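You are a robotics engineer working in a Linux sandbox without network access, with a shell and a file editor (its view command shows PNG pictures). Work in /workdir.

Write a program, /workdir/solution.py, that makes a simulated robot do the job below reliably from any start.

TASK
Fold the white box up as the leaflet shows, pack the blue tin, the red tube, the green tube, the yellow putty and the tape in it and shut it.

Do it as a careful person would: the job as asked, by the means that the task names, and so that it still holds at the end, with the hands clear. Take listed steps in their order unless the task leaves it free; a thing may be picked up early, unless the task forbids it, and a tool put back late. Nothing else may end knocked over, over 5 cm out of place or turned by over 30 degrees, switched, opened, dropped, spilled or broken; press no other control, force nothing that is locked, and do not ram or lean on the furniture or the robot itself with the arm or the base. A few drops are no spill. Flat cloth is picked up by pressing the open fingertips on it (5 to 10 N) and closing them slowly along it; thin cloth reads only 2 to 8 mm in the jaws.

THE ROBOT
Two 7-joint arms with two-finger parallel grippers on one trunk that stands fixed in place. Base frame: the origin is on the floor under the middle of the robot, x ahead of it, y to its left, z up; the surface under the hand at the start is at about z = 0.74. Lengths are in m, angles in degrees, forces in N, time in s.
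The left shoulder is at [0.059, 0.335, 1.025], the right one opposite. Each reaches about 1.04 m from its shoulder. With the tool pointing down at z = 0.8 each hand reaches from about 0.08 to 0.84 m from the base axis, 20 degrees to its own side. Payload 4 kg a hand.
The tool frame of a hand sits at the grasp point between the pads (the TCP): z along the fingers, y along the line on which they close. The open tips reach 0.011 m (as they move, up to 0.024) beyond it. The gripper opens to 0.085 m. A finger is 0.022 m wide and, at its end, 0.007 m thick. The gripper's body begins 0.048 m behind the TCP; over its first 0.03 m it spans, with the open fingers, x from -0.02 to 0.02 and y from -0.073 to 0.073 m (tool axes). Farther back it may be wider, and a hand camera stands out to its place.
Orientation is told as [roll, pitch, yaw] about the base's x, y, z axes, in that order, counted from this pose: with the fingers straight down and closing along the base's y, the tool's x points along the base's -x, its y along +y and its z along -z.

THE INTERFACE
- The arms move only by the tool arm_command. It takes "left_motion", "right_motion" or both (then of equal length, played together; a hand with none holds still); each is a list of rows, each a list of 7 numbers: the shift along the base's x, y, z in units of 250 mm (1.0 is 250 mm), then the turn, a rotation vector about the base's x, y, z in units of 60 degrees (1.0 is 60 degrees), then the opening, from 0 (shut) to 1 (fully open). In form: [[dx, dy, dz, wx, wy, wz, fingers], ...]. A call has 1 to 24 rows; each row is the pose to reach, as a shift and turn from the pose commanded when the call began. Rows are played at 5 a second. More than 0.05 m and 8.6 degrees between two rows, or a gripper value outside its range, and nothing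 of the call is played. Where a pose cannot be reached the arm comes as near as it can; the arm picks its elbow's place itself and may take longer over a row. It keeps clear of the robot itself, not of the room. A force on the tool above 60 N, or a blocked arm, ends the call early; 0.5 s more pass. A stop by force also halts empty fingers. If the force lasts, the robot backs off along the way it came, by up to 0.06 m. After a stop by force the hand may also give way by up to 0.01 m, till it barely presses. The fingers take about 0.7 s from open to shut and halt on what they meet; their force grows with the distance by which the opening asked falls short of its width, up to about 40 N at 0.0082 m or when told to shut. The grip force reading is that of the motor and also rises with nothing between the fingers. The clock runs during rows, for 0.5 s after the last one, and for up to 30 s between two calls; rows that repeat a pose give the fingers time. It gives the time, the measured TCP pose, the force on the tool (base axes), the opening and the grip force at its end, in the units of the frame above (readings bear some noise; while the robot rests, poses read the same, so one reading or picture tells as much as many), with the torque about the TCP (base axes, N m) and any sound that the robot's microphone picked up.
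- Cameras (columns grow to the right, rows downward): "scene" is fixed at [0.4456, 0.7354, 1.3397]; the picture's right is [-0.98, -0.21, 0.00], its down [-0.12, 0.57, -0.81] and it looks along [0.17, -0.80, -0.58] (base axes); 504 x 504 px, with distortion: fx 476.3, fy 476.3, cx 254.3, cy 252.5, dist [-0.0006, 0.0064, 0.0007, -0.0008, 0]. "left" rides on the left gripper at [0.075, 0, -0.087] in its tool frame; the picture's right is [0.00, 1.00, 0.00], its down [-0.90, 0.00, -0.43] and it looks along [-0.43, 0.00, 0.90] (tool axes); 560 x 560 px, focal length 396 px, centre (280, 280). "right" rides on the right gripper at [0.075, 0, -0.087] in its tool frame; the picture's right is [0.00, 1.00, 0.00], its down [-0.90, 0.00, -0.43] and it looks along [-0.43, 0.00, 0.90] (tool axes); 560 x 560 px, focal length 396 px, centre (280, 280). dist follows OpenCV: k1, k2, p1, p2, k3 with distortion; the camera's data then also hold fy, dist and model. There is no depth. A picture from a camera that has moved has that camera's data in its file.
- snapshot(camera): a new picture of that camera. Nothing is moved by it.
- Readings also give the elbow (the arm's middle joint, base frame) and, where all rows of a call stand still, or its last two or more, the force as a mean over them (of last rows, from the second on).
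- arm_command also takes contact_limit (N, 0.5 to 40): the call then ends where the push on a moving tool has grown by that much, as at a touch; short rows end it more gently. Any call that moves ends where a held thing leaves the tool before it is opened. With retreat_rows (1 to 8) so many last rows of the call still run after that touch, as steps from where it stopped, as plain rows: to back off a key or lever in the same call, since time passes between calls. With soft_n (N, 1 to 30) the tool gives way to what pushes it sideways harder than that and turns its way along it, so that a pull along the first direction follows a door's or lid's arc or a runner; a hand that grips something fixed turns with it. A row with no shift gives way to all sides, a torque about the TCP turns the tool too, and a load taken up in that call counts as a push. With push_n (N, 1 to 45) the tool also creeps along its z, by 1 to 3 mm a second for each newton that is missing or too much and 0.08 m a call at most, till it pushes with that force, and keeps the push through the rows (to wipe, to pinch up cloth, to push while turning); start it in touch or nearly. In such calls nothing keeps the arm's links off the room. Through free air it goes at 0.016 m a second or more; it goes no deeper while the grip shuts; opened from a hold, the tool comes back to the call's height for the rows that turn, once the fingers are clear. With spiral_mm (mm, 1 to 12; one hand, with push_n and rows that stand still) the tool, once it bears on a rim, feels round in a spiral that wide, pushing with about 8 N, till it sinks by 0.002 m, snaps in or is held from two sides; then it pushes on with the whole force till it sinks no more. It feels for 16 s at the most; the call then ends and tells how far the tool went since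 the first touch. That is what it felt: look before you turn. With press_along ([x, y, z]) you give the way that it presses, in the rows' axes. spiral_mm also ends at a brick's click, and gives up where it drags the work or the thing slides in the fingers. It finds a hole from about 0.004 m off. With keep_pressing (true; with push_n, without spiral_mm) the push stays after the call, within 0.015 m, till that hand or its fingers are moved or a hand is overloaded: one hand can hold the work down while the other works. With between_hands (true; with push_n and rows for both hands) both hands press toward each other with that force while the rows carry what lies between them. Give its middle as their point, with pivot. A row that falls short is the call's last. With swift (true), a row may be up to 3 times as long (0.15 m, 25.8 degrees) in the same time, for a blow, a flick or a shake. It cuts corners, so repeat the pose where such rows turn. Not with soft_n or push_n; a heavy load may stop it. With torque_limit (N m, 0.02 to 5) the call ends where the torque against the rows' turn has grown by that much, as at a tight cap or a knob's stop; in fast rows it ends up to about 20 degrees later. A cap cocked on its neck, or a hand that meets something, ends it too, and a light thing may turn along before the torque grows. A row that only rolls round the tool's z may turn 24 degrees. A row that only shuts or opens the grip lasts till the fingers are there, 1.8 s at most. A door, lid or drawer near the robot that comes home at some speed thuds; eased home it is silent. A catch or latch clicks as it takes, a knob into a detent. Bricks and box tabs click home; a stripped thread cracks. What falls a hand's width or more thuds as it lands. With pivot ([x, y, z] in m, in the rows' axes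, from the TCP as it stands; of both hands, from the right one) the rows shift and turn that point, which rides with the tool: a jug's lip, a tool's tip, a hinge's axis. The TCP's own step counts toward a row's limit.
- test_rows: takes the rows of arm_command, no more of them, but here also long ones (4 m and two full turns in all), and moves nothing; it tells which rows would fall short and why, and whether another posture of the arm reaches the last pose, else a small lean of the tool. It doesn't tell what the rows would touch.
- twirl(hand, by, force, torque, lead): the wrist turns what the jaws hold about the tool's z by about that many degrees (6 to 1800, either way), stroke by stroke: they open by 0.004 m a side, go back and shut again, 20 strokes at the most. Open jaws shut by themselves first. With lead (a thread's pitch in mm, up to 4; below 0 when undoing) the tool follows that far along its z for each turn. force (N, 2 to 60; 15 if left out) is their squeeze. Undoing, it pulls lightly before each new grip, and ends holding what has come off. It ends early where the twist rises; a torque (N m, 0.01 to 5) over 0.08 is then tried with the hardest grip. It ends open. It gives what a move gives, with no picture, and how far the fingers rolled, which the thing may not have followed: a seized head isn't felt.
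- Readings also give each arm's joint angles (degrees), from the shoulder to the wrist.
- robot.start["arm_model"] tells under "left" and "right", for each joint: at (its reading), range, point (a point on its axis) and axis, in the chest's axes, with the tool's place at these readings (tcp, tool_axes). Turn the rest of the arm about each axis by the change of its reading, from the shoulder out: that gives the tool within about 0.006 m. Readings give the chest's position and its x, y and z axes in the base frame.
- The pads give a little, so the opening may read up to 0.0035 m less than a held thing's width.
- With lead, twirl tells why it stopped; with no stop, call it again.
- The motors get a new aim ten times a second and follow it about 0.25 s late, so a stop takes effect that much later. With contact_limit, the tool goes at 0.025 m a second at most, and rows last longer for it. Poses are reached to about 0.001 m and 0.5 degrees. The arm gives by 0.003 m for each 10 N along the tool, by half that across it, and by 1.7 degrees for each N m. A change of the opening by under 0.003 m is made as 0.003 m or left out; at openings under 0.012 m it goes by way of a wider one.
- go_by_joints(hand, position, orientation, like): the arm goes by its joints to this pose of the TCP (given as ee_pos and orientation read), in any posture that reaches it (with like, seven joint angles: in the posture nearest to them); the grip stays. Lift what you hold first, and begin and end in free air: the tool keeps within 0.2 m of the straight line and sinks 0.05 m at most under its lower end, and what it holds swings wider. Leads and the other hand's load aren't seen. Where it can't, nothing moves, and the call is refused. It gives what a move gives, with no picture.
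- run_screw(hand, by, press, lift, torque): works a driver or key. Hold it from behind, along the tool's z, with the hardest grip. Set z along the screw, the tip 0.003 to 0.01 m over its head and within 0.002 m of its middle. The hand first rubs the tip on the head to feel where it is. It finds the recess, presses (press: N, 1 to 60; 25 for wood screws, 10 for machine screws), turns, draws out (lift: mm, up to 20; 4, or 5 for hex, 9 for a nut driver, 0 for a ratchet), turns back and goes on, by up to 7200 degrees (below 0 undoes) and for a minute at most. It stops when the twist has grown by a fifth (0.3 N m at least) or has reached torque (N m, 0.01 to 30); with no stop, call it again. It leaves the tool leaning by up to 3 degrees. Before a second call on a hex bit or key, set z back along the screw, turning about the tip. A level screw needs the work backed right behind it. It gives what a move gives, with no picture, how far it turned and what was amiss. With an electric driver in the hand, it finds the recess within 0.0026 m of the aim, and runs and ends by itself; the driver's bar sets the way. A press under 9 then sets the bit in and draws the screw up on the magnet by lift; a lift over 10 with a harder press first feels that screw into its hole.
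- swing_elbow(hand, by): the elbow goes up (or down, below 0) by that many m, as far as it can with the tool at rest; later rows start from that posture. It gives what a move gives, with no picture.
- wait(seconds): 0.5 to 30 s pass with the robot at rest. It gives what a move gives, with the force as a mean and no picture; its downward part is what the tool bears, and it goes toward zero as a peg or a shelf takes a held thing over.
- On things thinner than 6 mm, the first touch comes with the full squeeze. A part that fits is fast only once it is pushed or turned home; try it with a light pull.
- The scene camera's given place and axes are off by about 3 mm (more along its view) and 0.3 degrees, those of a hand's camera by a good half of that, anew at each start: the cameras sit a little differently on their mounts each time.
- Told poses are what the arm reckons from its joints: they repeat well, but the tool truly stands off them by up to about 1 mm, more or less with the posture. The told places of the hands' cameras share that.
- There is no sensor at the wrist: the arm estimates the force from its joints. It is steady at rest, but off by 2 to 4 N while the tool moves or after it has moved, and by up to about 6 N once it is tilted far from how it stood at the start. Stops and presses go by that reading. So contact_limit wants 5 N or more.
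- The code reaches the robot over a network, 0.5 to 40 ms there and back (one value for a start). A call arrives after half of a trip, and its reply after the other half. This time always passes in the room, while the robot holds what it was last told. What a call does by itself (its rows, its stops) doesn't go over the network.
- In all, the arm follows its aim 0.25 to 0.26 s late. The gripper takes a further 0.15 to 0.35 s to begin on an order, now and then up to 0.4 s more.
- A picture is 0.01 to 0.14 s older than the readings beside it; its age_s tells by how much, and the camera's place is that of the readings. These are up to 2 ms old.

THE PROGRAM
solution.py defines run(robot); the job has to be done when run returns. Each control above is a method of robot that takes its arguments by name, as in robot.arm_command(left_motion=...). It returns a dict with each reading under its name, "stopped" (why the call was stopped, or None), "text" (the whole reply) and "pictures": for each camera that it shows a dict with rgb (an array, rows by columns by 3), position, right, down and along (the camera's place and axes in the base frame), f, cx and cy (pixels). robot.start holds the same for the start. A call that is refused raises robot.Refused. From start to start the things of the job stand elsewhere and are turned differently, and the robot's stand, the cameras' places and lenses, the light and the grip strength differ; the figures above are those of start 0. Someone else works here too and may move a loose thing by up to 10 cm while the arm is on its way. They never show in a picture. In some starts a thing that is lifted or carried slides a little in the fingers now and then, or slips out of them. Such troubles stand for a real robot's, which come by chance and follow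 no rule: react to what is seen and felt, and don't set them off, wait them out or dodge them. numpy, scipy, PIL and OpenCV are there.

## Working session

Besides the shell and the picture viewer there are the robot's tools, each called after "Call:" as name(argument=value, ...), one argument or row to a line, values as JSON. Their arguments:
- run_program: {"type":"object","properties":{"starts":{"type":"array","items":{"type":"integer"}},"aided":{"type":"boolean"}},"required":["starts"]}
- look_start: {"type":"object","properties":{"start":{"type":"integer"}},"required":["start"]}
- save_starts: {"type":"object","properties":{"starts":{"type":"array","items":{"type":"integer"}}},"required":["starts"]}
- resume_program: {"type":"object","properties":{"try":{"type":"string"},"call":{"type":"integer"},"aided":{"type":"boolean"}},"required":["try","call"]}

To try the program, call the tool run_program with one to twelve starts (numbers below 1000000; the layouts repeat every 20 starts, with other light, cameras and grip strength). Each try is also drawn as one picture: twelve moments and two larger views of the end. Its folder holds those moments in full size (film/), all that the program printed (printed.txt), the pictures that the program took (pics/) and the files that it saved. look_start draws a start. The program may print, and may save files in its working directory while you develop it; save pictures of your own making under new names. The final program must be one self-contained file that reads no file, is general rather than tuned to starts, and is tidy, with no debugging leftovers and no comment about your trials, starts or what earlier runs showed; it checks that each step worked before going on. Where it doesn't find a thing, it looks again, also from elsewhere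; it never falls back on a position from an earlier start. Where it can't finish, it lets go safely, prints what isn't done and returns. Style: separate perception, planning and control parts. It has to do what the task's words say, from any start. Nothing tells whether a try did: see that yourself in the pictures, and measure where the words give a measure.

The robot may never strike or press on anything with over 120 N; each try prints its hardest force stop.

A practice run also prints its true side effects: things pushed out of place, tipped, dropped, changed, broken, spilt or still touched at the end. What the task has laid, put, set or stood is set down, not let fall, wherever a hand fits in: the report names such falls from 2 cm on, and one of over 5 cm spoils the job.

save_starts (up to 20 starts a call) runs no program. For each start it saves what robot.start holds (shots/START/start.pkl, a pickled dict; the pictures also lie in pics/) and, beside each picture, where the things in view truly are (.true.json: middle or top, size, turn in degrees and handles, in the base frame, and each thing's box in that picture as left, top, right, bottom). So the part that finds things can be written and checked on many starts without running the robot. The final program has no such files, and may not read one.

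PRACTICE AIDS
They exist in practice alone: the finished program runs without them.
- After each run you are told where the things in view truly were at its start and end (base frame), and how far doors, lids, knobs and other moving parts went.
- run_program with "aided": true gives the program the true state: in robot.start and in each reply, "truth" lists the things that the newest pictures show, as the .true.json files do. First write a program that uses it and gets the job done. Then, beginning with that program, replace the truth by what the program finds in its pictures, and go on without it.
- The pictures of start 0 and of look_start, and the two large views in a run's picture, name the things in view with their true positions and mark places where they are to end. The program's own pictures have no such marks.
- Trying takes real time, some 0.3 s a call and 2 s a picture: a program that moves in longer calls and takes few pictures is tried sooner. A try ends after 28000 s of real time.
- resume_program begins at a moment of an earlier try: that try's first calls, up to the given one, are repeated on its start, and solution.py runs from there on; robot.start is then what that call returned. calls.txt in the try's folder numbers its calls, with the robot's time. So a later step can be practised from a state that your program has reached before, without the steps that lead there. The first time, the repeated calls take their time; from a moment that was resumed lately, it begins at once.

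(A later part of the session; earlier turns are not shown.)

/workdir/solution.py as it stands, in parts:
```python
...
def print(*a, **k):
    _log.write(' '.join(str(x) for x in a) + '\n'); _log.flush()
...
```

```bash
cd /workdir && cat src/50_job.py
```

```text
# ======================================================================================
# The job.  It is written for a lid that lies to the robot's right; else it is mirrored.
# ======================================================================================

OVER, OVER_LID, LOOKING = 75.0, 170.0, 260.0
HOLD_FORCE = 24.0


class Bench:
    """What is known of the table, the ways to find it out, and the small moves over it."""

    def __init__(self, robot):
        self.arms = Arms(robot)
        self.eyes = Eyes(self.arms)
        self.box = None
        self.edge = None
        self.ground = None
        self.things = {}

    @property
    def flat_stand(self):
        return Box(self.edge + 92, 15, 180)

    @property
    def tray_stand(self):
        return Box(max(self.edge + 108, 378), 85, 180)

    def lift(self, z=OVER, hands=HANDS):
        aim = self.arms.aim
        low = [hand for hand in hands if aim[hand].z < z - 1]
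        if any(aim[hand].z < OVER for hand in low):
            self.arms.move(STEADY, **{hand: reaching(hand, aim[hand].raised(min(z, max(aim[hand].z, OVER))), 712)
                                      for hand in low})
        if low and z > OVER:
            self.arms.move(**{hand: reaching(hand, aim[hand].raised(z)) for hand in low})

    def hover(self, z=OVER, **poses):
        """Up to height z, then across to over the poses.  The elbows are kept up, clear of the joints' ends."""
        self.lift(min(z, OVER_LID), list(poses))
        self.arms.move(**{hand: reaching(hand, pose.raised(z)) for hand, pose in poses.items()})
        for hand in poses:
            self.arms.raise_elbow(hand)

    def lean_over_edge(self, hand, pose, z):
        """Leans a hand toward the robot in stages, with the elbow kept up and so away from the trunk."""
        for share in (0.3, 0.7, 1.0):
            self.hover(z, **{hand: pose._replace(lean_x=pose.lean_x * share)})

    def hold(self, hand, u, v, lean):
        pose = self.box.pose(u, v, 0, AWAY[hand], lean)
        self.hover(**{hand: pose})
        self.arms.press(hand, pose, HOLD_FORCE)

    def regroup(self, station):
        """Takes both arms, whatever their posture, to a station."""
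        for hand in HANDS:
            self.arms.untwist(hand, station.pose(hand))

    def views_from(self, station):
        self.hover(station.z, **{hand: station.pose(hand) for hand in HANDS})
        return self.eyes.views()

    def views_of_box(self, folds=None, turned=False):
        self.hover(LOOKING, **viewpoints(self.box.folded(folds or {}), turned))
        return self.eyes.views()

    def survey(self):
        """Finds the table's edge, the blank, the things and the free ground, and the cameras' errors."""
        self.regroup(STATIONS[0])
        views = []
        for count, station in enumerate(STATIONS, 1):
            views += self.views_from(station)
            if count < 2:
                continue
            self.box, _, share = fit_box(views, rough_box(views, Box(500, 0, 0), range(0, 360, 5)))
            edge = table_edge(views[2::4] + views[3::4])
            if share > 0.4 and edge and all(find_thing(views, name) for name in THINGS):
                break
        else:
            raise Trouble('the blank, the edge of the table or one of the things is not to be seen')
        if abs(wrapped(self.box.yaw)) < 90:
            self.arms.mirror()
            self.box = Box(self.box.x, -self.box.y, 180 - self.box.yaw)
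            views = [view.mirrored() for view in views]
        views += self.views_of_box(turned=True)
        self.regroup(STATIONS[1])
        views += self.views_of_box()
        self.box, self.eyes.mounts, _ = fit_box(views, self.box, HANDS)
        views = [view.remounted(self.eyes.mounts[view.camera]) for view in views]
        self.edge = self.eyes.edge = table_edge([view for view in views if view.axes[1, 0] < 0])
        self.things = {name: find_thing(views, name) or self.search(name) for name in THINGS}
        self.ground = taken_ground(views, self.box, self.things.values())

    def look(self, folds=None):
        """Finds the box anew, with as much of the new folds as it shows, and any loose thing in sight."""
        for station in STATIONS:
            views = self.views_of_box(folds)
            box = find_box(views, self.box, folds or {})
            if box:
                self.box = box
                for name, thing in self.things.items():
                    self.things[name] = thing.flat and find_thing(views, name, thing.z) or thing
                return
            self.box = rough_box(views + self.views_from(station), self.box, range(90, 270, 5))
        raise Trouble('the box is not to be seen')

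    def look_after_knock(self, folds=None):
        """As look, but the open lid may have been pressed lower."""
        back = self.box.folds['back wall']
        if 8 < back < 40:
            self.box, folds = self.box.folded({'back wall': 8}), {'back wall': 32} | (folds or {})
        self.look(folds)

    def make_way(self, hand):
        """Takes the other hand to its own side."""
        aside = Pose(self.edge + 110, -470 * SIDE[hand], OVER_LID, -AWAY[hand], opening=FULL_OPENING)
        if self.arms.aim[OTHER[hand]] != aside:
            self.hover(OVER_LID, **{OTHER[hand]: aside})

    def views_round(self, x, y):
        hand = 'left' if y > 0 else 'right'
        self.make_way(hand)
        views = []
        for pose in viewpoints_round(hand, x, y):
            self.hover(OVER_LID, **{hand: pose})
            views.append(self.eyes.view(hand))
        return views

    def search(self, name):
        """Looks for a thing round the box, then all over the table."""
        views = []
        for station in [None] + STATIONS:
            views += self.views_from(station) if station else self.views_of_box()
            thing = find_thing(views[-2:], name) or find_fallen(views, name, self.box)
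            if thing:
                return thing
        raise Trouble(f'the {name} is not to be seen')

    def examine(self, name):
        """Looks at a thing from three sides to learn how it lies; if it is not there, searches for it."""
        for _ in range(3):
            last = self.things[name]
            views = self.views_round(*last.handle[:2])
            thing = find_fallen(views, name, self.box) or find_thing(views, name)
            self.things[name] = thing or self.search(name)
            if thing and thing.distance(last) < 45:
                return

    def let_go(self):
        """Sets down what a hand holds, and takes the hands off the work."""
        arms, hand = self.arms, self.arms.carrying
        arms.carrying = None
        if hand and arms.width(hand) > arms.aim[hand].opening + 5:
            arms.feel(hand, arms.aim[hand].raised(4), 8)
        arms.move(SLOW, **{hand: [pose.opened(min(arms.width(hand) + 12, FULL_OPENING))] * 3
                           for hand, pose in arms.aim.items()})
        for hand in HANDS:
            with suppress(Trouble):
                self.lift(LOOKING, [hand])

    def start_afresh(self, folds=None):
        self.let_go()
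        self.regroup(STATIONS[1])
        self.look_after_knock(folds)


class Carrying(Bench):
    """Picking and placing."""

    def __init__(self, robot):
        super().__init__(robot)
        self.not_set_down = set()

    @property
    def zone(self):
        return work_zone(self.box, self.flat_stand, self.tray_stand)

    def relief_round(self, name):
        return Relief(self.ground, self.box, [thing for thing in self.things.values() if thing.name != name])

    def parking_plan(self, name):
        thing, relief = self.things[name], self.relief_round(name)
        places = parking_places(thing, relief, self.zone, self.edge)
        turns = (0, 90, 180, 270) if name == 'yellow putty' else (0, 180)
        return plan_carry(thing, places, turns, True, relief) if thing.flat else plan_righting(thing, places, relief)

    def packing_plan(self, name):
        return plan_packing(self.things[name], self.relief_round(name), self.box) if self.things[name].flat else None

    def look_closely(self, hand, pose, name):
        """Finds a thing from over the pose; if glare or a wall hides part of it, from other sides."""
        self.arms.move(**{hand: [reaching(hand, pose.raised(100).opened(FULL_OPENING))] * 2})
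        thing = find_thing([self.eyes.view(hand)], name, self.things[name].z)
        if thing:
            self.things[name] = thing
        else:
            self.examine(name)

    def approach(self, name, planner):
        """Gives a plan that holds for the thing as it is seen from close by, or None."""
        for _ in range(5):
            carry = planner(name)
            if not carry:
                return None
            hand, pose = carry.hand, carry.start.opened(FULL_OPENING)
            self.make_way(hand)
            self.hover(OVER_LID, **{hand: pose})
            if not carry.thing.flat:
                return carry
            self.look_closely(hand, pose, name)
            carry = refined(carry, self.things[name])
            if carry:
                self.make_way(hand)
                return carry
        raise Trouble(f'the {name} does not stay where it was seen')

    def pick(self, carry):
        arms, hand = self.arms, carry.hand
        pose, width = widened(carry.start, carry.gap), carry.start.opening
        backs = ((arms.aim[hand].z - pose.z) / -pose.axes[2, 2], 60, 28)
        above = [reaching(hand, pose.shifted(-pose.axes[:, 2] * back), 712) for back in backs]
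        arms.move(**{hand: above})
        if arms.feel(hand, pose, 10) > 4:
            raise Trouble(f'the fingers did not get past the {carry.thing.name}')
        arms.jaws(hand, width - 12)
        if abs(arms.width(hand) - width) > 6:
            raise Trouble(f'the {carry.thing.name} is not in the jaws')
        arms.carrying = hand
        self.not_set_down.add(carry.thing.name)

    def set_down(self, carry):
        arms, hand, name = self.arms, carry.hand, carry.thing.name
        width, squeeze = arms.width(hand), arms.aim[hand].opening
        path = [pose.opened(squeeze) for pose in carry_path(carry, self.relief_round(name), self.box)]
        arms.move(STEADY, **{hand: path[0]})
        arms.move(25.0, **{hand: path})
        if arms.width(hand) < width - 5:
            raise Trouble(f'the {name} slipped out')
        short = arms.feel(hand, carry.end.shifted(-UP * 0.5).opened(squeeze), 8)
        arms.carrying = None
        arms.jaws(hand, min(arms.width(hand) + 6, FULL_OPENING))
        self.not_set_down.discard(name)
        self.things[name] = carry.goal._replace(z=carry.goal.z + (short if short > 9 else 0.0))
        self.lift(OVER, [hand])

    def carry(self, name, planner):
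        """Tries to take a thing where the planner wants it, and sees where it is then.  False if it cannot be taken."""
        carry = self.approach(name, planner)
        if not carry:
            return False
        hand = carry.hand
        try:
            self.pick(carry)
            self.set_down(carry)
        except Trouble:
            taken = bool(self.arms.carrying)
            self.things[name] = Thing(name, *self.arms.aim[hand][:2], 0.0)
            self.start_afresh()
            self.examine(name)
            return taken or self.things[name].distance(carry.thing) > 10
        self.look_closely(hand, Pose(*carry.end[:4]), name)
        return True

    def rake(self, name):
        """Draws a thing into the open, with the shut fingers bearing on it.  False if it cannot."""
        arms, thing = self.arms, self.things[name]
        plan = plan_rake(thing, self.relief_round(name))
        if not plan:
            return False
        hand, start, end = plan
        self.make_way(hand)
        self.hover(OVER_LID, **{hand: start})
        arms.move(**{hand: start.shifted(UP * 15)})
        arms.feel(hand, start.raised(max(start.z - 15, 8)), 6)
        arms.move(SLOW, **{hand: [pose.raised(arms.aim[hand].z - 2) for pose in (start, end, end)]})
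        self.things[name] = Thing(name, end.x, end.y, 0.0)
        self.look_after_knock()
        self.examine(name)
        return True

    def clear_zone(self):
        """Moves the things out of the way that lie where the box is to be folded."""
        for _ in range(4 * len(THINGS)):
            zone = self.zone
            names = [name for name, thing in self.things.items() if lies_in(thing, zone)]
            if not any(self.carry(name, self.parking_plan) for name in names):
                return


class Folding(Carrying):
    """The folds."""

    def slide_to_edge(self):
        """Slides the blank until its near side overhangs the table's edge."""
        stand = self.flat_stand
        for _ in range(9):
            self.clear_zone()
            box = self.box
            goal = Box(stand.x, np.clip(box.y, stand.y - 8, stand.y + 8), stand.yaw)
            if abs(box.y - stand.y) < 22 and all(abs(box.point(0, v)[0] - goal.x) < 7 for v in (-100, 200)):
                return
            stage, plan = plan_slide(box, goal)
            self.hover(**{hand: path[0] for hand, (_, path) in plan.items()})
            for hand, (surface, path) in plan.items():
                self.arms.press(hand, path[0], 8 if surface else 4, surface)
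            self.arms.move(STEADY, **{hand: [pose.raised(self.arms.aim[hand].z) for pose in path]
                                      for hand, (_, path) in plan.items()})
            self.arms.move(SLOW, **{hand: self.arms.aim[hand].shifted(stage.way(0 if surface else -4, 0) + UP * 4)
                                    for hand, (surface, _) in plan.items()})
            self.box = stage
            self.look()
        raise Trouble('the blank does not come to the edge of the table')

    def crease(self, box, hand, name, place, depth, posture, top, dwell, first=0.0, floor=1.5, back=70.0):
        """Pushes a panel round its crease to the top angle, holds it there and lets it come back."""
        arms = self.arms
        posture = box.pose(0, 0, 0, *posture)
        path = fold_path(box, name, place, posture, depth, first, top, floor)
        start = outside(box, name, path[0])
        if floor < 0:
            self.lean_over_edge(hand, start, OVER)
        else:
            self.hover(**{hand: start})
        arms.move(STEADY, **{hand: [start, start] + path + [path[-1]] * 2})
        arms.wait(dwell)
        arms.move(STEADY, **{hand: fold_path(box, name, place, posture, depth, top, back, floor)})
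        self.lift(hands=[hand])

    def tip_up(self, holder, hold, lifter, grip, name, angle):
        """Holds a flap down and lifts the rest of the blank by its overhanging edge."""
        box, arms = self.box, self.arms
        posture = box.pose(0, 0, 0, AWAY[lifter], lean_under(box))
        path = tip_path(box, name, grip, posture, steps(-2, angle, 3))
        start = path[0].shifted(box.way(14, 0))
        self.hover(**{holder: hold, lifter: start._replace(lean_x=0.0)})
< truncated lines 336-374 >
... self.slide_to_edge()
        self.tip_up('left', self.box.pose(0, -141, 0, 180, (-10, 0)), 'right', 30, 'inner wall', 58)

    # ---- the leaflet's steps

    def fold_sides(self):
        self.slide_to_edge()
        self.hover(left=self.box.pose(-12, -50, 0, 180, (-22, -12)), right=self.box.pose(130, 120, 0, -180))
        self.hold('left', -12, -50, (-22, -12))
        self.crease(self.box, 'right', 'near side', (81.2, 10), 10, (-180, lean_under(self.box)), 147, 30,
                    first=-8, floor=-40)
        self.hover(left=self.box.pose(5, -40, 0, 180, (0, -22)), right=self.box.pose(40, 120, 0, -180, (0, 15)))
        self.hold('left', 5, -40, (0, -22))
        self.crease(self.box, 'right', 'far side', (-81.2, 40), 10, (-180, (-6, 18)), 147, 30)

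    def sweep_ear(self, hand, name, sign, lean, first=-12, top=145):
        place = sign * 96, np.sign(lean) * 72.7
        self.crease(self.box, hand, name, place, 16, (AWAY[hand], (-2, lean)), top, 8, first)

    def fold_ears(self):
        self.hover(left=self.box.pose(5, -40, 0, 180, (0, -22)), right=self.box.pose(-100, 160, 0, -180))
        self.hold('left', 5, -40, (0, -22))
        for side, sign in (('far', -1), ('near', 1)):
            self.sweep_ear('right', side + ' back ear', sign, 5)
        self.hover(left=self.box.pose(0, -120, 0, 180, (-10, -8)), right=self.box.pose(0, 30, 0, -180, (-5, 33)))
        self.hold('right', 0, 30, (-5, 33))
        for side, sign in (('far', -1), ('near', 1)):
            self.sweep_ear('left', side + ' front ear', sign, -3)

    def roll_front(self):
        """Raises the front wall and bends its top and the inner wall over."""
        box, arms = self.box, self.arms
        self.hover(left=box.pose(0, -180, 0, 180, (0, -33), 44), right=box.pose(0, 30, 0, -180, (-5, 33)))
        self.hold('right', 0, 30, (-5, 33))
        self.scoop(box, 'left', 'front wall', 'inner wall', 14, 40)
        stations = [(30, 40, -33, 40), (60, 45, -33, 30), (80, 50, -30, 24), (80, 70, -25, 20), (82, 95, -20, 0),
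                    (84, 120, -10, 0), (84, 140, 0, 0), (84, 155, 5, 0)]
        for pair in zip(stations, stations[1:]):
            arms.move(STEADY, left=roll_path(box, pair, 11))
        arms.wait(5)
        way_back = [stations[-1], (80, 120, -10, 0), (70, 100, -15, 0), (55, 80, -20, 0)]
        arms.move(STEADY, left=roll_path(box, way_back, 11))
        self.lift(115, ['left'])

    def tuck_front(self):
        """Pinches the inner wall down against the front wall."""
        box, arms = self.box, self.arms
        rise = [behind_front(box, front) for front in steps(40, 90)]
        start = rise[0].shifted(box.way(0, -16))
        self.hover(115, left=start, right=box.pose(0, 30, 0, -180, (-5, 33)))
        self.hold('right', 0, 30, (-5, 33))
        arms.move(STEADY, left=[start] + rise + rise[-1:])
        stations = [(92, -8, -33), (110, -14, -20), (130, -20, -5), (160, -22, 0), (178, -22, 0)]
        arms.move(3.0, left=tuck_path(box, stations[:1], 15))
        for pair in zip(stations, stations[1:]):
            path = tuck_path(box, pair, 15)
            arms.move(STEADY, left=path + path[-1:])
        arms.wait(1)
        if arms.width('left') > 13:
            raise Trouble('the inner wall did not go down')
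        self.seat_tabs()

    def seat_tabs(self):
        """Presses on the wall's top, pinches the tabs over their slots and lets them drop in, until they click.

        If the tabs drag too hard for the pinch to close, the press is eased while it closes.
        """
        box, arms = self.box, self.arms
        pinch = arms.aim['left'].opened(0)
        loose = pinch.opened(12.5).shifted(box.way(0, 1.5) + UP * 2)
        way = [box.pose(30, 45, 0, -180), box.pose(52, -20, 0, -180, (14, 0)), box.pose(52, -70, 0, -180, (20, -2))]
        try:
            for pose in way:
                self.hover(right=pose)
            arms.heard = ''
            arms.move(SLOW, left=[loose] * 4)
            for z in (38, 37, 36, 35):
                arms.move(3.0, right=[way[-1].raised(z)] * 2)
                for eased in (z, 48, 51, 54):
                    arms.move(3.0, left=[pinch] * 4, right=way[-1].raised(eased))
                    if arms.width('left') < 9.5:
                        break
                arms.move(3.0, right=[way[-1].raised(z)] * 2)
                arms.move(SLOW, left=[loose] * 4)
                if 'click' in arms.heard:
                    break
        finally:
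            self.hover(right=way[1])
            self.hover(right=box.pose(0, 160, 0, -180))
            arms.jaws('left', 70)

    @property
    def tray_in_place(self):
        return all(np.linalg.norm(self.box.point(0, v) - self.tray_stand.point(0, v)) < 20 for v in (-70, 200))

    def shift_tray(self):
        """Takes the tray by its front wall to where the hands have room all round the lid."""
        arms, goal = self.arms, self.tray_stand
        self.make_way('left')
        grip = self.box.pose(-42, -72.8, 24, 180, (-22, 0), 25)
        self.hover(left=grip)
        arms.move(STEADY, left=[grip] + [grip.opened(0)] * 3)
        arms.move(STEADY, left=goal.pose(-42, -72.8, 24, 180, (-22, 0), 0))
        arms.jaws('left', 25)
        self.box = Box(goal.x, goal.y, goal.yaw, self.box.folds)
        self.look()
        if not self.tray_in_place:
            raise Trouble('the tray did not come along')

    def square_back_ears(self):
        """An ear that has sprung back jams the back wall.  The sides now bear a firmer fold of the ears."""
        for side, sign in (('far', -1), ('near', 1)):
            self.hover(left=self.box.pose(-20 * sign, 10, 0, 180, (-6 * sign, -22)),
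                       right=self.box.pose(45 * sign, 130, 0, -180))
            self.hold('left', -20 * sign, 10, (-6 * sign, -22))
            self.sweep_ear('right', side + ' back ear', sign, 13, 65, 153)

    def fold_back(self):
        self.square_back_ears()
        self.hover(left=self.box.pose(0, 10, 0, 180, (0, -22)), right=self.box.pose(0, 320, 0, -180, (0, 33), 44))
        self.hold('left', 0, 10, (0, -22))
        path = self.scoop(self.box, 'right', 'back wall', 'flap', 18, 103)
        way_back = path[:len(path) // 3:-3]
        self.arms.move(STEADY, right=way_back + [way_back[-1].shifted(self.box.way(0, 40))])
        self.lift(hands=['left'])

    def fold_lid_flaps(self):
        """Presses the lid back down to the table and folds its wings and its flap."""
        box, arms = self.box, self.arms
        hold = box.pose(0, 138, 0, 180, (-3, -24))
        path = [hold.at(box.folded({'back wall': back, 'lid': 0}).point(0, 140, 'lid') + UP * 6)
                for back in steps(75, 0)]
        self.hover(left=path[0])
        arms.move(STEADY, left=path)
        arms.press('left', hold, HOLD_FORCE)
        box = box.folded({'back wall': 0, 'lid': 0})
        self.crease(box, 'right', 'near wing', (77.1, 210), 9, (-180, (0, 9)), 151, 15)
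        self.crease(box, 'right', 'far wing', (-77.1, 225), 9, (-180, (-4, 18)), 148, 15)
        way = self.scoop(box, 'right', 'flap', 'flap', 10, 105)
        arms.move(STEADY, right=way[:len(way) // 3:-1])
        self.hover(right=box.pose(0, 340, 0, -180, (0, 20)))
        arms.move(STEADY, left=path[::-1])

    def fold_lid(self):
        """The empty tray tips up while the lid is held down, so it is pressed back."""
        self.fold_lid_flaps()
        self.arms.move(STEADY, left=[self.box.pose(0, 45, z, 180, (0, 10)) for z in (60, 6)])

    def refold_lid(self):
        """The packed tray stays down while the lid is held, so the back wall is bent up again, by the flap."""
        self.fold_lid_flaps()
        box, arms = self.box.folded({'lid': 0, 'flap': 56}), self.arms
        path = [box.pose(0, 0, 0, -180, (0, 34 - back)).at(box.folded({'back wall': back}).point(0, 288, 'flap'))
                for back in steps(0, 65)]
        start = path[0].opened(40)
        self.hover(left=box.pose(0, -100, 0, 180, (0, -24)), right=start.shifted(box.way(0, 40)))
        arms.move(STEADY, right=[start] + path[:1] * 4)
        arms.move(STEADY, right=path)
        arms.wait(3)
        arms.move(STEADY, right=path[:len(path) // 3:-1])
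        arms.jaws('right', 40)
        arms.move(STEADY, right=arms.aim['right'].shifted(arms.aim['right'].axes[:, 2] * -40))

    def lead_wings_in(self):
        """Brings the lid over until its wings are inside the tray.  If one catches on a side, they are folded again."""
        box, arms = self.box, self.arms
        stop = against(box, 'front wall', 0, -105, box.pose(0, 0, 0, 270, (0, -35)))
        up = [(12, 0, 122, 38), (50, 0, 120, 35), (90, 0, 105, 32), (90, 15, 90, 30)]
        over = [up[-1], (90, 32, 70, 28), (90, 45, 58, 28), (90, 60, 55, 26)]
        up, over = ([behind_lid(box, *row) for row in between(stations, 5)] for stations in (up, over))
        ready = {'left': stop.shifted(box.way(0, -20)), 'right': up[0].shifted(box.way(0, 60))}
        self.hover(OVER_LID, **ready)
        arms.move(**ready)
        arms.move(STEADY, left=stop, right=up[0])
        arms.move(STEADY, right=up)
        if arms.feel('right', over, 15, STEADY) > 3:
            arms.move(STEADY, right=up[::-1] + [ready['right']])
            arms.move(STEADY, left=ready['left'])
            self.lift(OVER_LID)
            self.refold_lid()
            raise Trouble('a wing of the lid catches on a side')

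    def shut_lid(self):
        self.lead_wings_in()
        box, arms = self.box, self.arms
        stop, pusher = arms.aim['left'], arms.aim['right']
        arms.move(STEADY, right=[pad_at(pusher.opened(opening), box.way(0, -1), pusher.tip)
                                 for opening in steps(0, 68, 5)] + [astride_hinge(box, 61)] * 2)
        start, away = on_flap(box, 64, 36, 22), stop.shifted(box.way(0, -45))
        arms.move(STEADY, left=[away, away.raised(start.z + 10), start.shifted(UP * 10), start])
        arms.move(STEADY, right=[astride_hinge(box, 65)] * 2)
        arms.move(SLOW, left=[on_flap(box, 65, flap, 22) for flap in (*steps(40, 108), 108)])
        for lid, flap in ((70, 107), (74, 105), (78, 102)):
            arms.move(SLOW, left=[on_flap(box, lid, flap, 22)] * 2, right=[astride_hinge(box, lid)] * 2)
        arms.move(SLOW, left=arms.aim['left'].shifted(box.way(0, -20) + UP * 10))
        for lid in (84, 88, 90):
            arms.move(SLOW, right=[astride_hinge(box, lid)] * 2)
        arms.move(STEADY, right=arms.aim['right'].shifted(box.way(0, 6) + UP * 4))


class Packing(Folding):
    """Filling the tray."""

    def pack(self, name):
        """Puts a thing in its place.  One that has fallen into the box is taken up again and set down, if it can be."""
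        for _ in range(10):
            if not self.tray_in_place:
                self.shift_tray()
            if clear_of_lid(self.things[name], self.box) and name not in self.not_set_down:
                return
            if not (self.carry(name, self.packing_plan) or self.carry(name, self.parking_plan) or self.rake(name)):
                break
        self.not_set_down.discard(name)
        if not lies_in_box(self.things[name], self.box):
            raise Trouble(f'the {name} is not in the box')

    def check_packing(self):
        for fits in (clear_of_lid, clear_of_lid, lies_in_box, lies_in_box):
            self.look()
            if not self.tray_in_place:
                self.shift_tray()
            views = self.views_round(self.box.x, self.box.y)
            self.things = {name: find_fallen(views, name, self.box) or thing for name, thing in self.things.items()}
            astray = [name for name, thing in self.things.items() if not fits(thing, self.box)]
            if not astray:
                return
            for name in astray:
                self.pack(name)
        raise Trouble('the things do not stay in the box')


class Stage(NamedTuple):
    """A step, the angles at which it leaves the creases, how far short they may be, and the folds it hides."""
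    title: str
    action: Callable
    folds: dict = {}
    slack: float = 15.0
    hidden: tuple = ()


class Job(Packing):
    """The steps in their order, each one checked and, if need be, done again."""

    def attempt(self, stage):
        for _ in range(3):
            try:
                stage.action()
                if stage.folds:
                    self.look(stage.folds)
                short = [name for name, angle in stage.folds.items()
                         if self.box.folds[name] < angle - stage.slack and name not in stage.hidden]
                if not short:
                    return
                trouble = Trouble('not folded far enough: ' + ', '.join(short))
            except Trouble as error:
                trouble = error
                self.start_afresh(stage.folds)
        raise trouble

    def stages(self):
        sides = ['near side', 'far side']
        front_ears, back_ears = ['near front ear', 'far front ear'], ['near back ear', 'far back ear']
        front = ['front wall', 'wall top', 'inner wall']
        return [
            Stage('bend the near wing', self.loosen_wing, {'near wing': 34}),
            Stage('bend the far side', self.loosen_far_side, {'far side': 23, 'far wing': 22}),
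            Stage('bend the flap', self.loosen_flap, {'flap': 17}, 10),
            Stage('bend the inner wall', self.loosen_inner_wall, {'inner wall': 17}, 10),
            Stage('fold the sides up', self.fold_sides,
                  dict.fromkeys(sides, 86) | dict.fromkeys(front_ears + back_ears, -6)),
            Stage('fold the ears in', self.fold_ears, dict.fromkeys(sides + front_ears + back_ears, 83), 25),
            Stage('raise the front wall', self.roll_front, dict(zip(front, (50, 24, 67))), 20),
            Stage('tuck the front wall in', self.tuck_front, dict.fromkeys(front + sides + front_ears, 90), 10),
            Stage('make room for the tray', self.clear_zone),
            Stage('move the tray', self.shift_tray),
            Stage('fold the back wall', self.fold_back, dict.fromkeys(back_ears, 89) | {'back wall': 35}),
            Stage('fold the wings and the flap', self.fold_lid,
                  {'back wall': 32, 'near wing': 88, 'far wing': 87, 'flap': 54}),
            *(Stage(f'pack the {name}', partial(self.pack, name)) for name in THINGS),
            Stage('see that all is packed', self.check_packing),
            Stage('shut the lid', self.shut_lid, {'back wall': 88, 'lid': 92, 'flap': 88}, 7, ('flap',)),
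        ]


def run(robot):
    job = Job(robot)
    to_do = job.stages()
    try:
        job.survey()
        while to_do:
            job.attempt(to_do[0])
            del to_do[0]
    except Exception as trouble:
        with suppress(Trouble):
            job.let_go()
        print(f'Stopped: {trouble}.  Not done:', ', '.join(stage.title for stage in to_do))
    else:
        print('The box is folded, packed and shut.')
```

```bash
cd /workdir && cat src/[0-5]*.py > solution.py && python3 -c "
import ast;src=open('solution.py').read();ast.parse(src);print(max(len(l) for l in src.splitlines()), len(src.splitlines()))" && python3 -m pyflakes solution.py 2>/dev/null | head; cat src/00_head.py; cat src/40_control.py
```

```text
120 1987
"""Fold the white box, pack five things in it and shut it."""
import copy
import re
from contextlib import suppress
from functools import partial
from itertools import compress, islice, product
from typing import Callable, NamedTuple

import cv2
import numpy as np
from scipy.optimize import least_squares
from scipy.spatial.distance import cdist
from scipy.spatial.transform import Rotation


# ======================================================================================
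# Control
# ======================================================================================

FAST, STEADY, SLOW = 40.0, 12.0, 5.0
ARM_STIFFNESS = 2.7


class Trouble(Exception):
    """A step did not work."""


class Arms:
    """Moves the hands.  With mirror set, left and right are swapped for all callers."""

    def __init__(self, robot):
        self.robot = robot
        self.reply = robot.start
        self.flip = np.ones(3)
        self.heard = ''
        self.carrying = None
        self.aim = {hand: self.measured(hand) for hand in HANDS}

    def mirror(self):
        self.flip = self.flip * [1, -1, 1]
        self.aim = {hand: Pose(p.x, -p.y, p.z, -p.yaw, p.lean_x, -p.lean_y, p.opening)
                    for hand, p in zip(HANDS, (self.aim['right'], self.aim['left']))}

    def real(self, hand):
        return hand if self.flip[1] > 0 else HANDS[1 - HANDS.index(hand)]

    def _call(self, control, **arguments):
        try:
            self.reply = getattr(self.robot, control)(**arguments)
        except self.robot.Refused as refusal:
            raise Trouble(f'the robot refused a move ({refusal})') from refusal
        self.heard += self.reply['text']

    def _reading(self, hand, name):
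        return np.array(self.reply[f'{self.real(hand)}_{name}'])

    def force(self, hand):
        return self._reading(hand, 'contact_force') * self.flip

    def width(self, hand):
        return float(self._reading(hand, 'width')) * 1000

    def measured(self, hand):
        spin = Rotation.from_euler('xyz', self._reading(hand, 'orientation'), degrees=True).as_matrix()
        spin = spin * np.outer(self.flip, self.flip)
        back = spin[:, 2]
        lean = back[:2] / max(np.hypot(*back[:2]), 1e-9) * np.degrees(np.arccos(min(back[2], 1.0)))
        level = Rotation.from_rotvec([lean[1], -lean[0], 0.0], degrees=True).as_matrix() @ spin
        middle = 125 if hand == 'left' else -125
        yaw = middle + wrapped(np.degrees(np.arctan2(level[1, 0], level[0, 0])) - middle)
        tip = self._reading(hand, 'ee_pos') * self.flip * 1000 - UP * TABLE_Z - back * TIP_REACH
        return Pose(*tip, yaw, *lean, min(self.width(hand), FULL_OPENING))

    def _row(self, hand, pose):
        start = self.aim[hand]
        shift = pose.tip - start.tip - (pose.axes - start.axes)[:, 2] * TIP_REACH
        spin = Rotation.from_matrix(pose.axes @ start.axes.T).as_rotvec(degrees=True)
        return [float(value) for value in (*shift * self.flip / 250, *spin * self.flip * self.flip[1] / 60,
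                                           np.clip(pose.opening / FULL_OPENING, 0, 1))]

    def _rows(self, paths, speed):
        """Cuts the hands' paths into rows that are played together."""
        rows, now = [], dict(self.aim)
        for k in range(max(map(len, paths.values()))):
            goal = {hand: path[min(k, len(path) - 1)] for hand, path in paths.items()}
            steps = {hand: np.subtract(goal[hand], now[hand]) for hand in goal}
            count = max(max(np.linalg.norm(s[:3]) / speed, np.linalg.norm(s[3:6]) / min(8.0, speed / 2), 1)
                        for s in steps.values())
            count = int(np.ceil(count - 1e-6))
            rows += [{hand: Pose(*(now[hand] + steps[hand] * i / count)) for hand in goal}
                     for i in range(1, count + 1)]
            now.update(goal)
        return rows

    def move(self, speed=FAST, **paths):
        """Takes the named hands through their poses, at so many mm a row."""
        paths = {hand: [path] if isinstance(path, Pose) else path for hand, path in paths.items()}
        rows = self._rows(paths, speed)
        while rows:
            count = int(np.ceil(len(rows) / np.ceil(len(rows) / 24)))
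            resting = dict(self.aim)
            halted = self._play(rows[:count])
            if halted is None:
                rows = rows[count:]
            else:
                rest = [resting | row for row in rows[halted:]]
                rows = self._rows({hand: [row[hand] for row in rest] for hand in HANDS}, speed)

    def feel(self, hand, path, limit, speed=SLOW):
        """Moves a hand gently along a short path until it pushes with that force.  Gives how far short it stays."""
        path = [path] if isinstance(path, Pose) else path
        self._play(self._rows({hand: path}, speed), contact_limit=limit)
        return np.linalg.norm(self.aim[hand].tip - path[-1].tip)

    def _play(self, rows, **options):
        """One call.  Gives the row to go on from if card merely slid off the fingers."""
        motions = {self.real(hand) + '_motion': [self._row(hand, row[hand]) for row in rows]
                   for hand in rows[0]}
        self._call('arm_command', **motions, **options)
        self.aim.update(rows[-1])
        why = self.reply['stopped']
        if why or 'out of reach' in self.reply['text']:
            for hand in HANDS if why else rows[0]:
                self.aim[hand] = self.measured(hand).opened(self.aim[hand].opening)
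            row = re.search(r'row (\d+).*held thing left', why or '')
            if row and not self.carrying:
                return min(int(row.group(1)), len(rows)) - 1
            if row or not (why and options):
                raise Trouble(why or 'a pose is out of reach')
        return None

    def jaws(self, hand, opening):
        self.move(**{hand: [self.aim[hand].opened(opening)] * 3})

    def raise_elbow(self, hand):
        self._call('swing_elbow', hand=self.real(hand), by=0.15)

    def untwist(self, hand, pose):
        """Takes a hand through free air to the pose, with its arm in the posture that all the work needs."""
        spin = pose.axes @ np.diag([-1.0, 1.0, -1.0]) * np.outer(self.flip, self.flip)
        position = (pose.tip - pose.axes[:, 2] * TIP_REACH + UP * TABLE_Z) * self.flip / 1000
        self._call('go_by_joints', hand=self.real(hand), position=position.tolist(),
                   orientation=Rotation.from_matrix(spin).as_euler('xyz', degrees=True).tolist(),
                   like=[0, 10, -12, 92, 3, 74, float(wrist_turn(hand, pose))])
        self.aim[hand] = pose.opened(self.aim[hand].opening)

    def wait(self, seconds):
        self._call('wait', seconds=seconds)

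    def press(self, hand, pose, force, surface=CARD):
        """Sets the fingertips on the surface under the pose and pushes with about that force."""
        touch = pose.raised(surface - finger_points(pose)[:, 2].min())
        self.move(STEADY, **{hand: touch.shifted(UP * 4)})
        free = self.force(hand)[2]
        self.move(3.0, **{hand: touch.shifted(-UP * force / ARM_STIFFNESS)})
        missing = force - (self.force(hand)[2] - free)
        if abs(missing) > 0.25 * force:
            self.move(3.0, **{hand: self.aim[hand].shifted(-UP * np.clip(missing / ARM_STIFFNESS, -5, 5))})


class Eyes:
    """Takes pictures with the hand cameras, whose colours and mounts it gets to know."""

    def __init__(self, arms):
        self.arms = arms
        self.table = {}
        self.edge = 0.0
        self.mounts = {camera: np.zeros(6) for camera in HANDS}

    def view(self, hand):
        camera = self.arms.real(hand)
        picture = self.arms.robot.snapshot(camera=camera)['pictures'][camera]
        if camera not in self.table:
            self.table[camera] = table_colour(picture)
        return View(picture, self.arms.flip, self.table[camera], camera, self.edge).remounted(self.mounts[camera])

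    def views(self):
        self.arms.wait(0.5)
        return [self.view(hand) for hand in HANDS]
```

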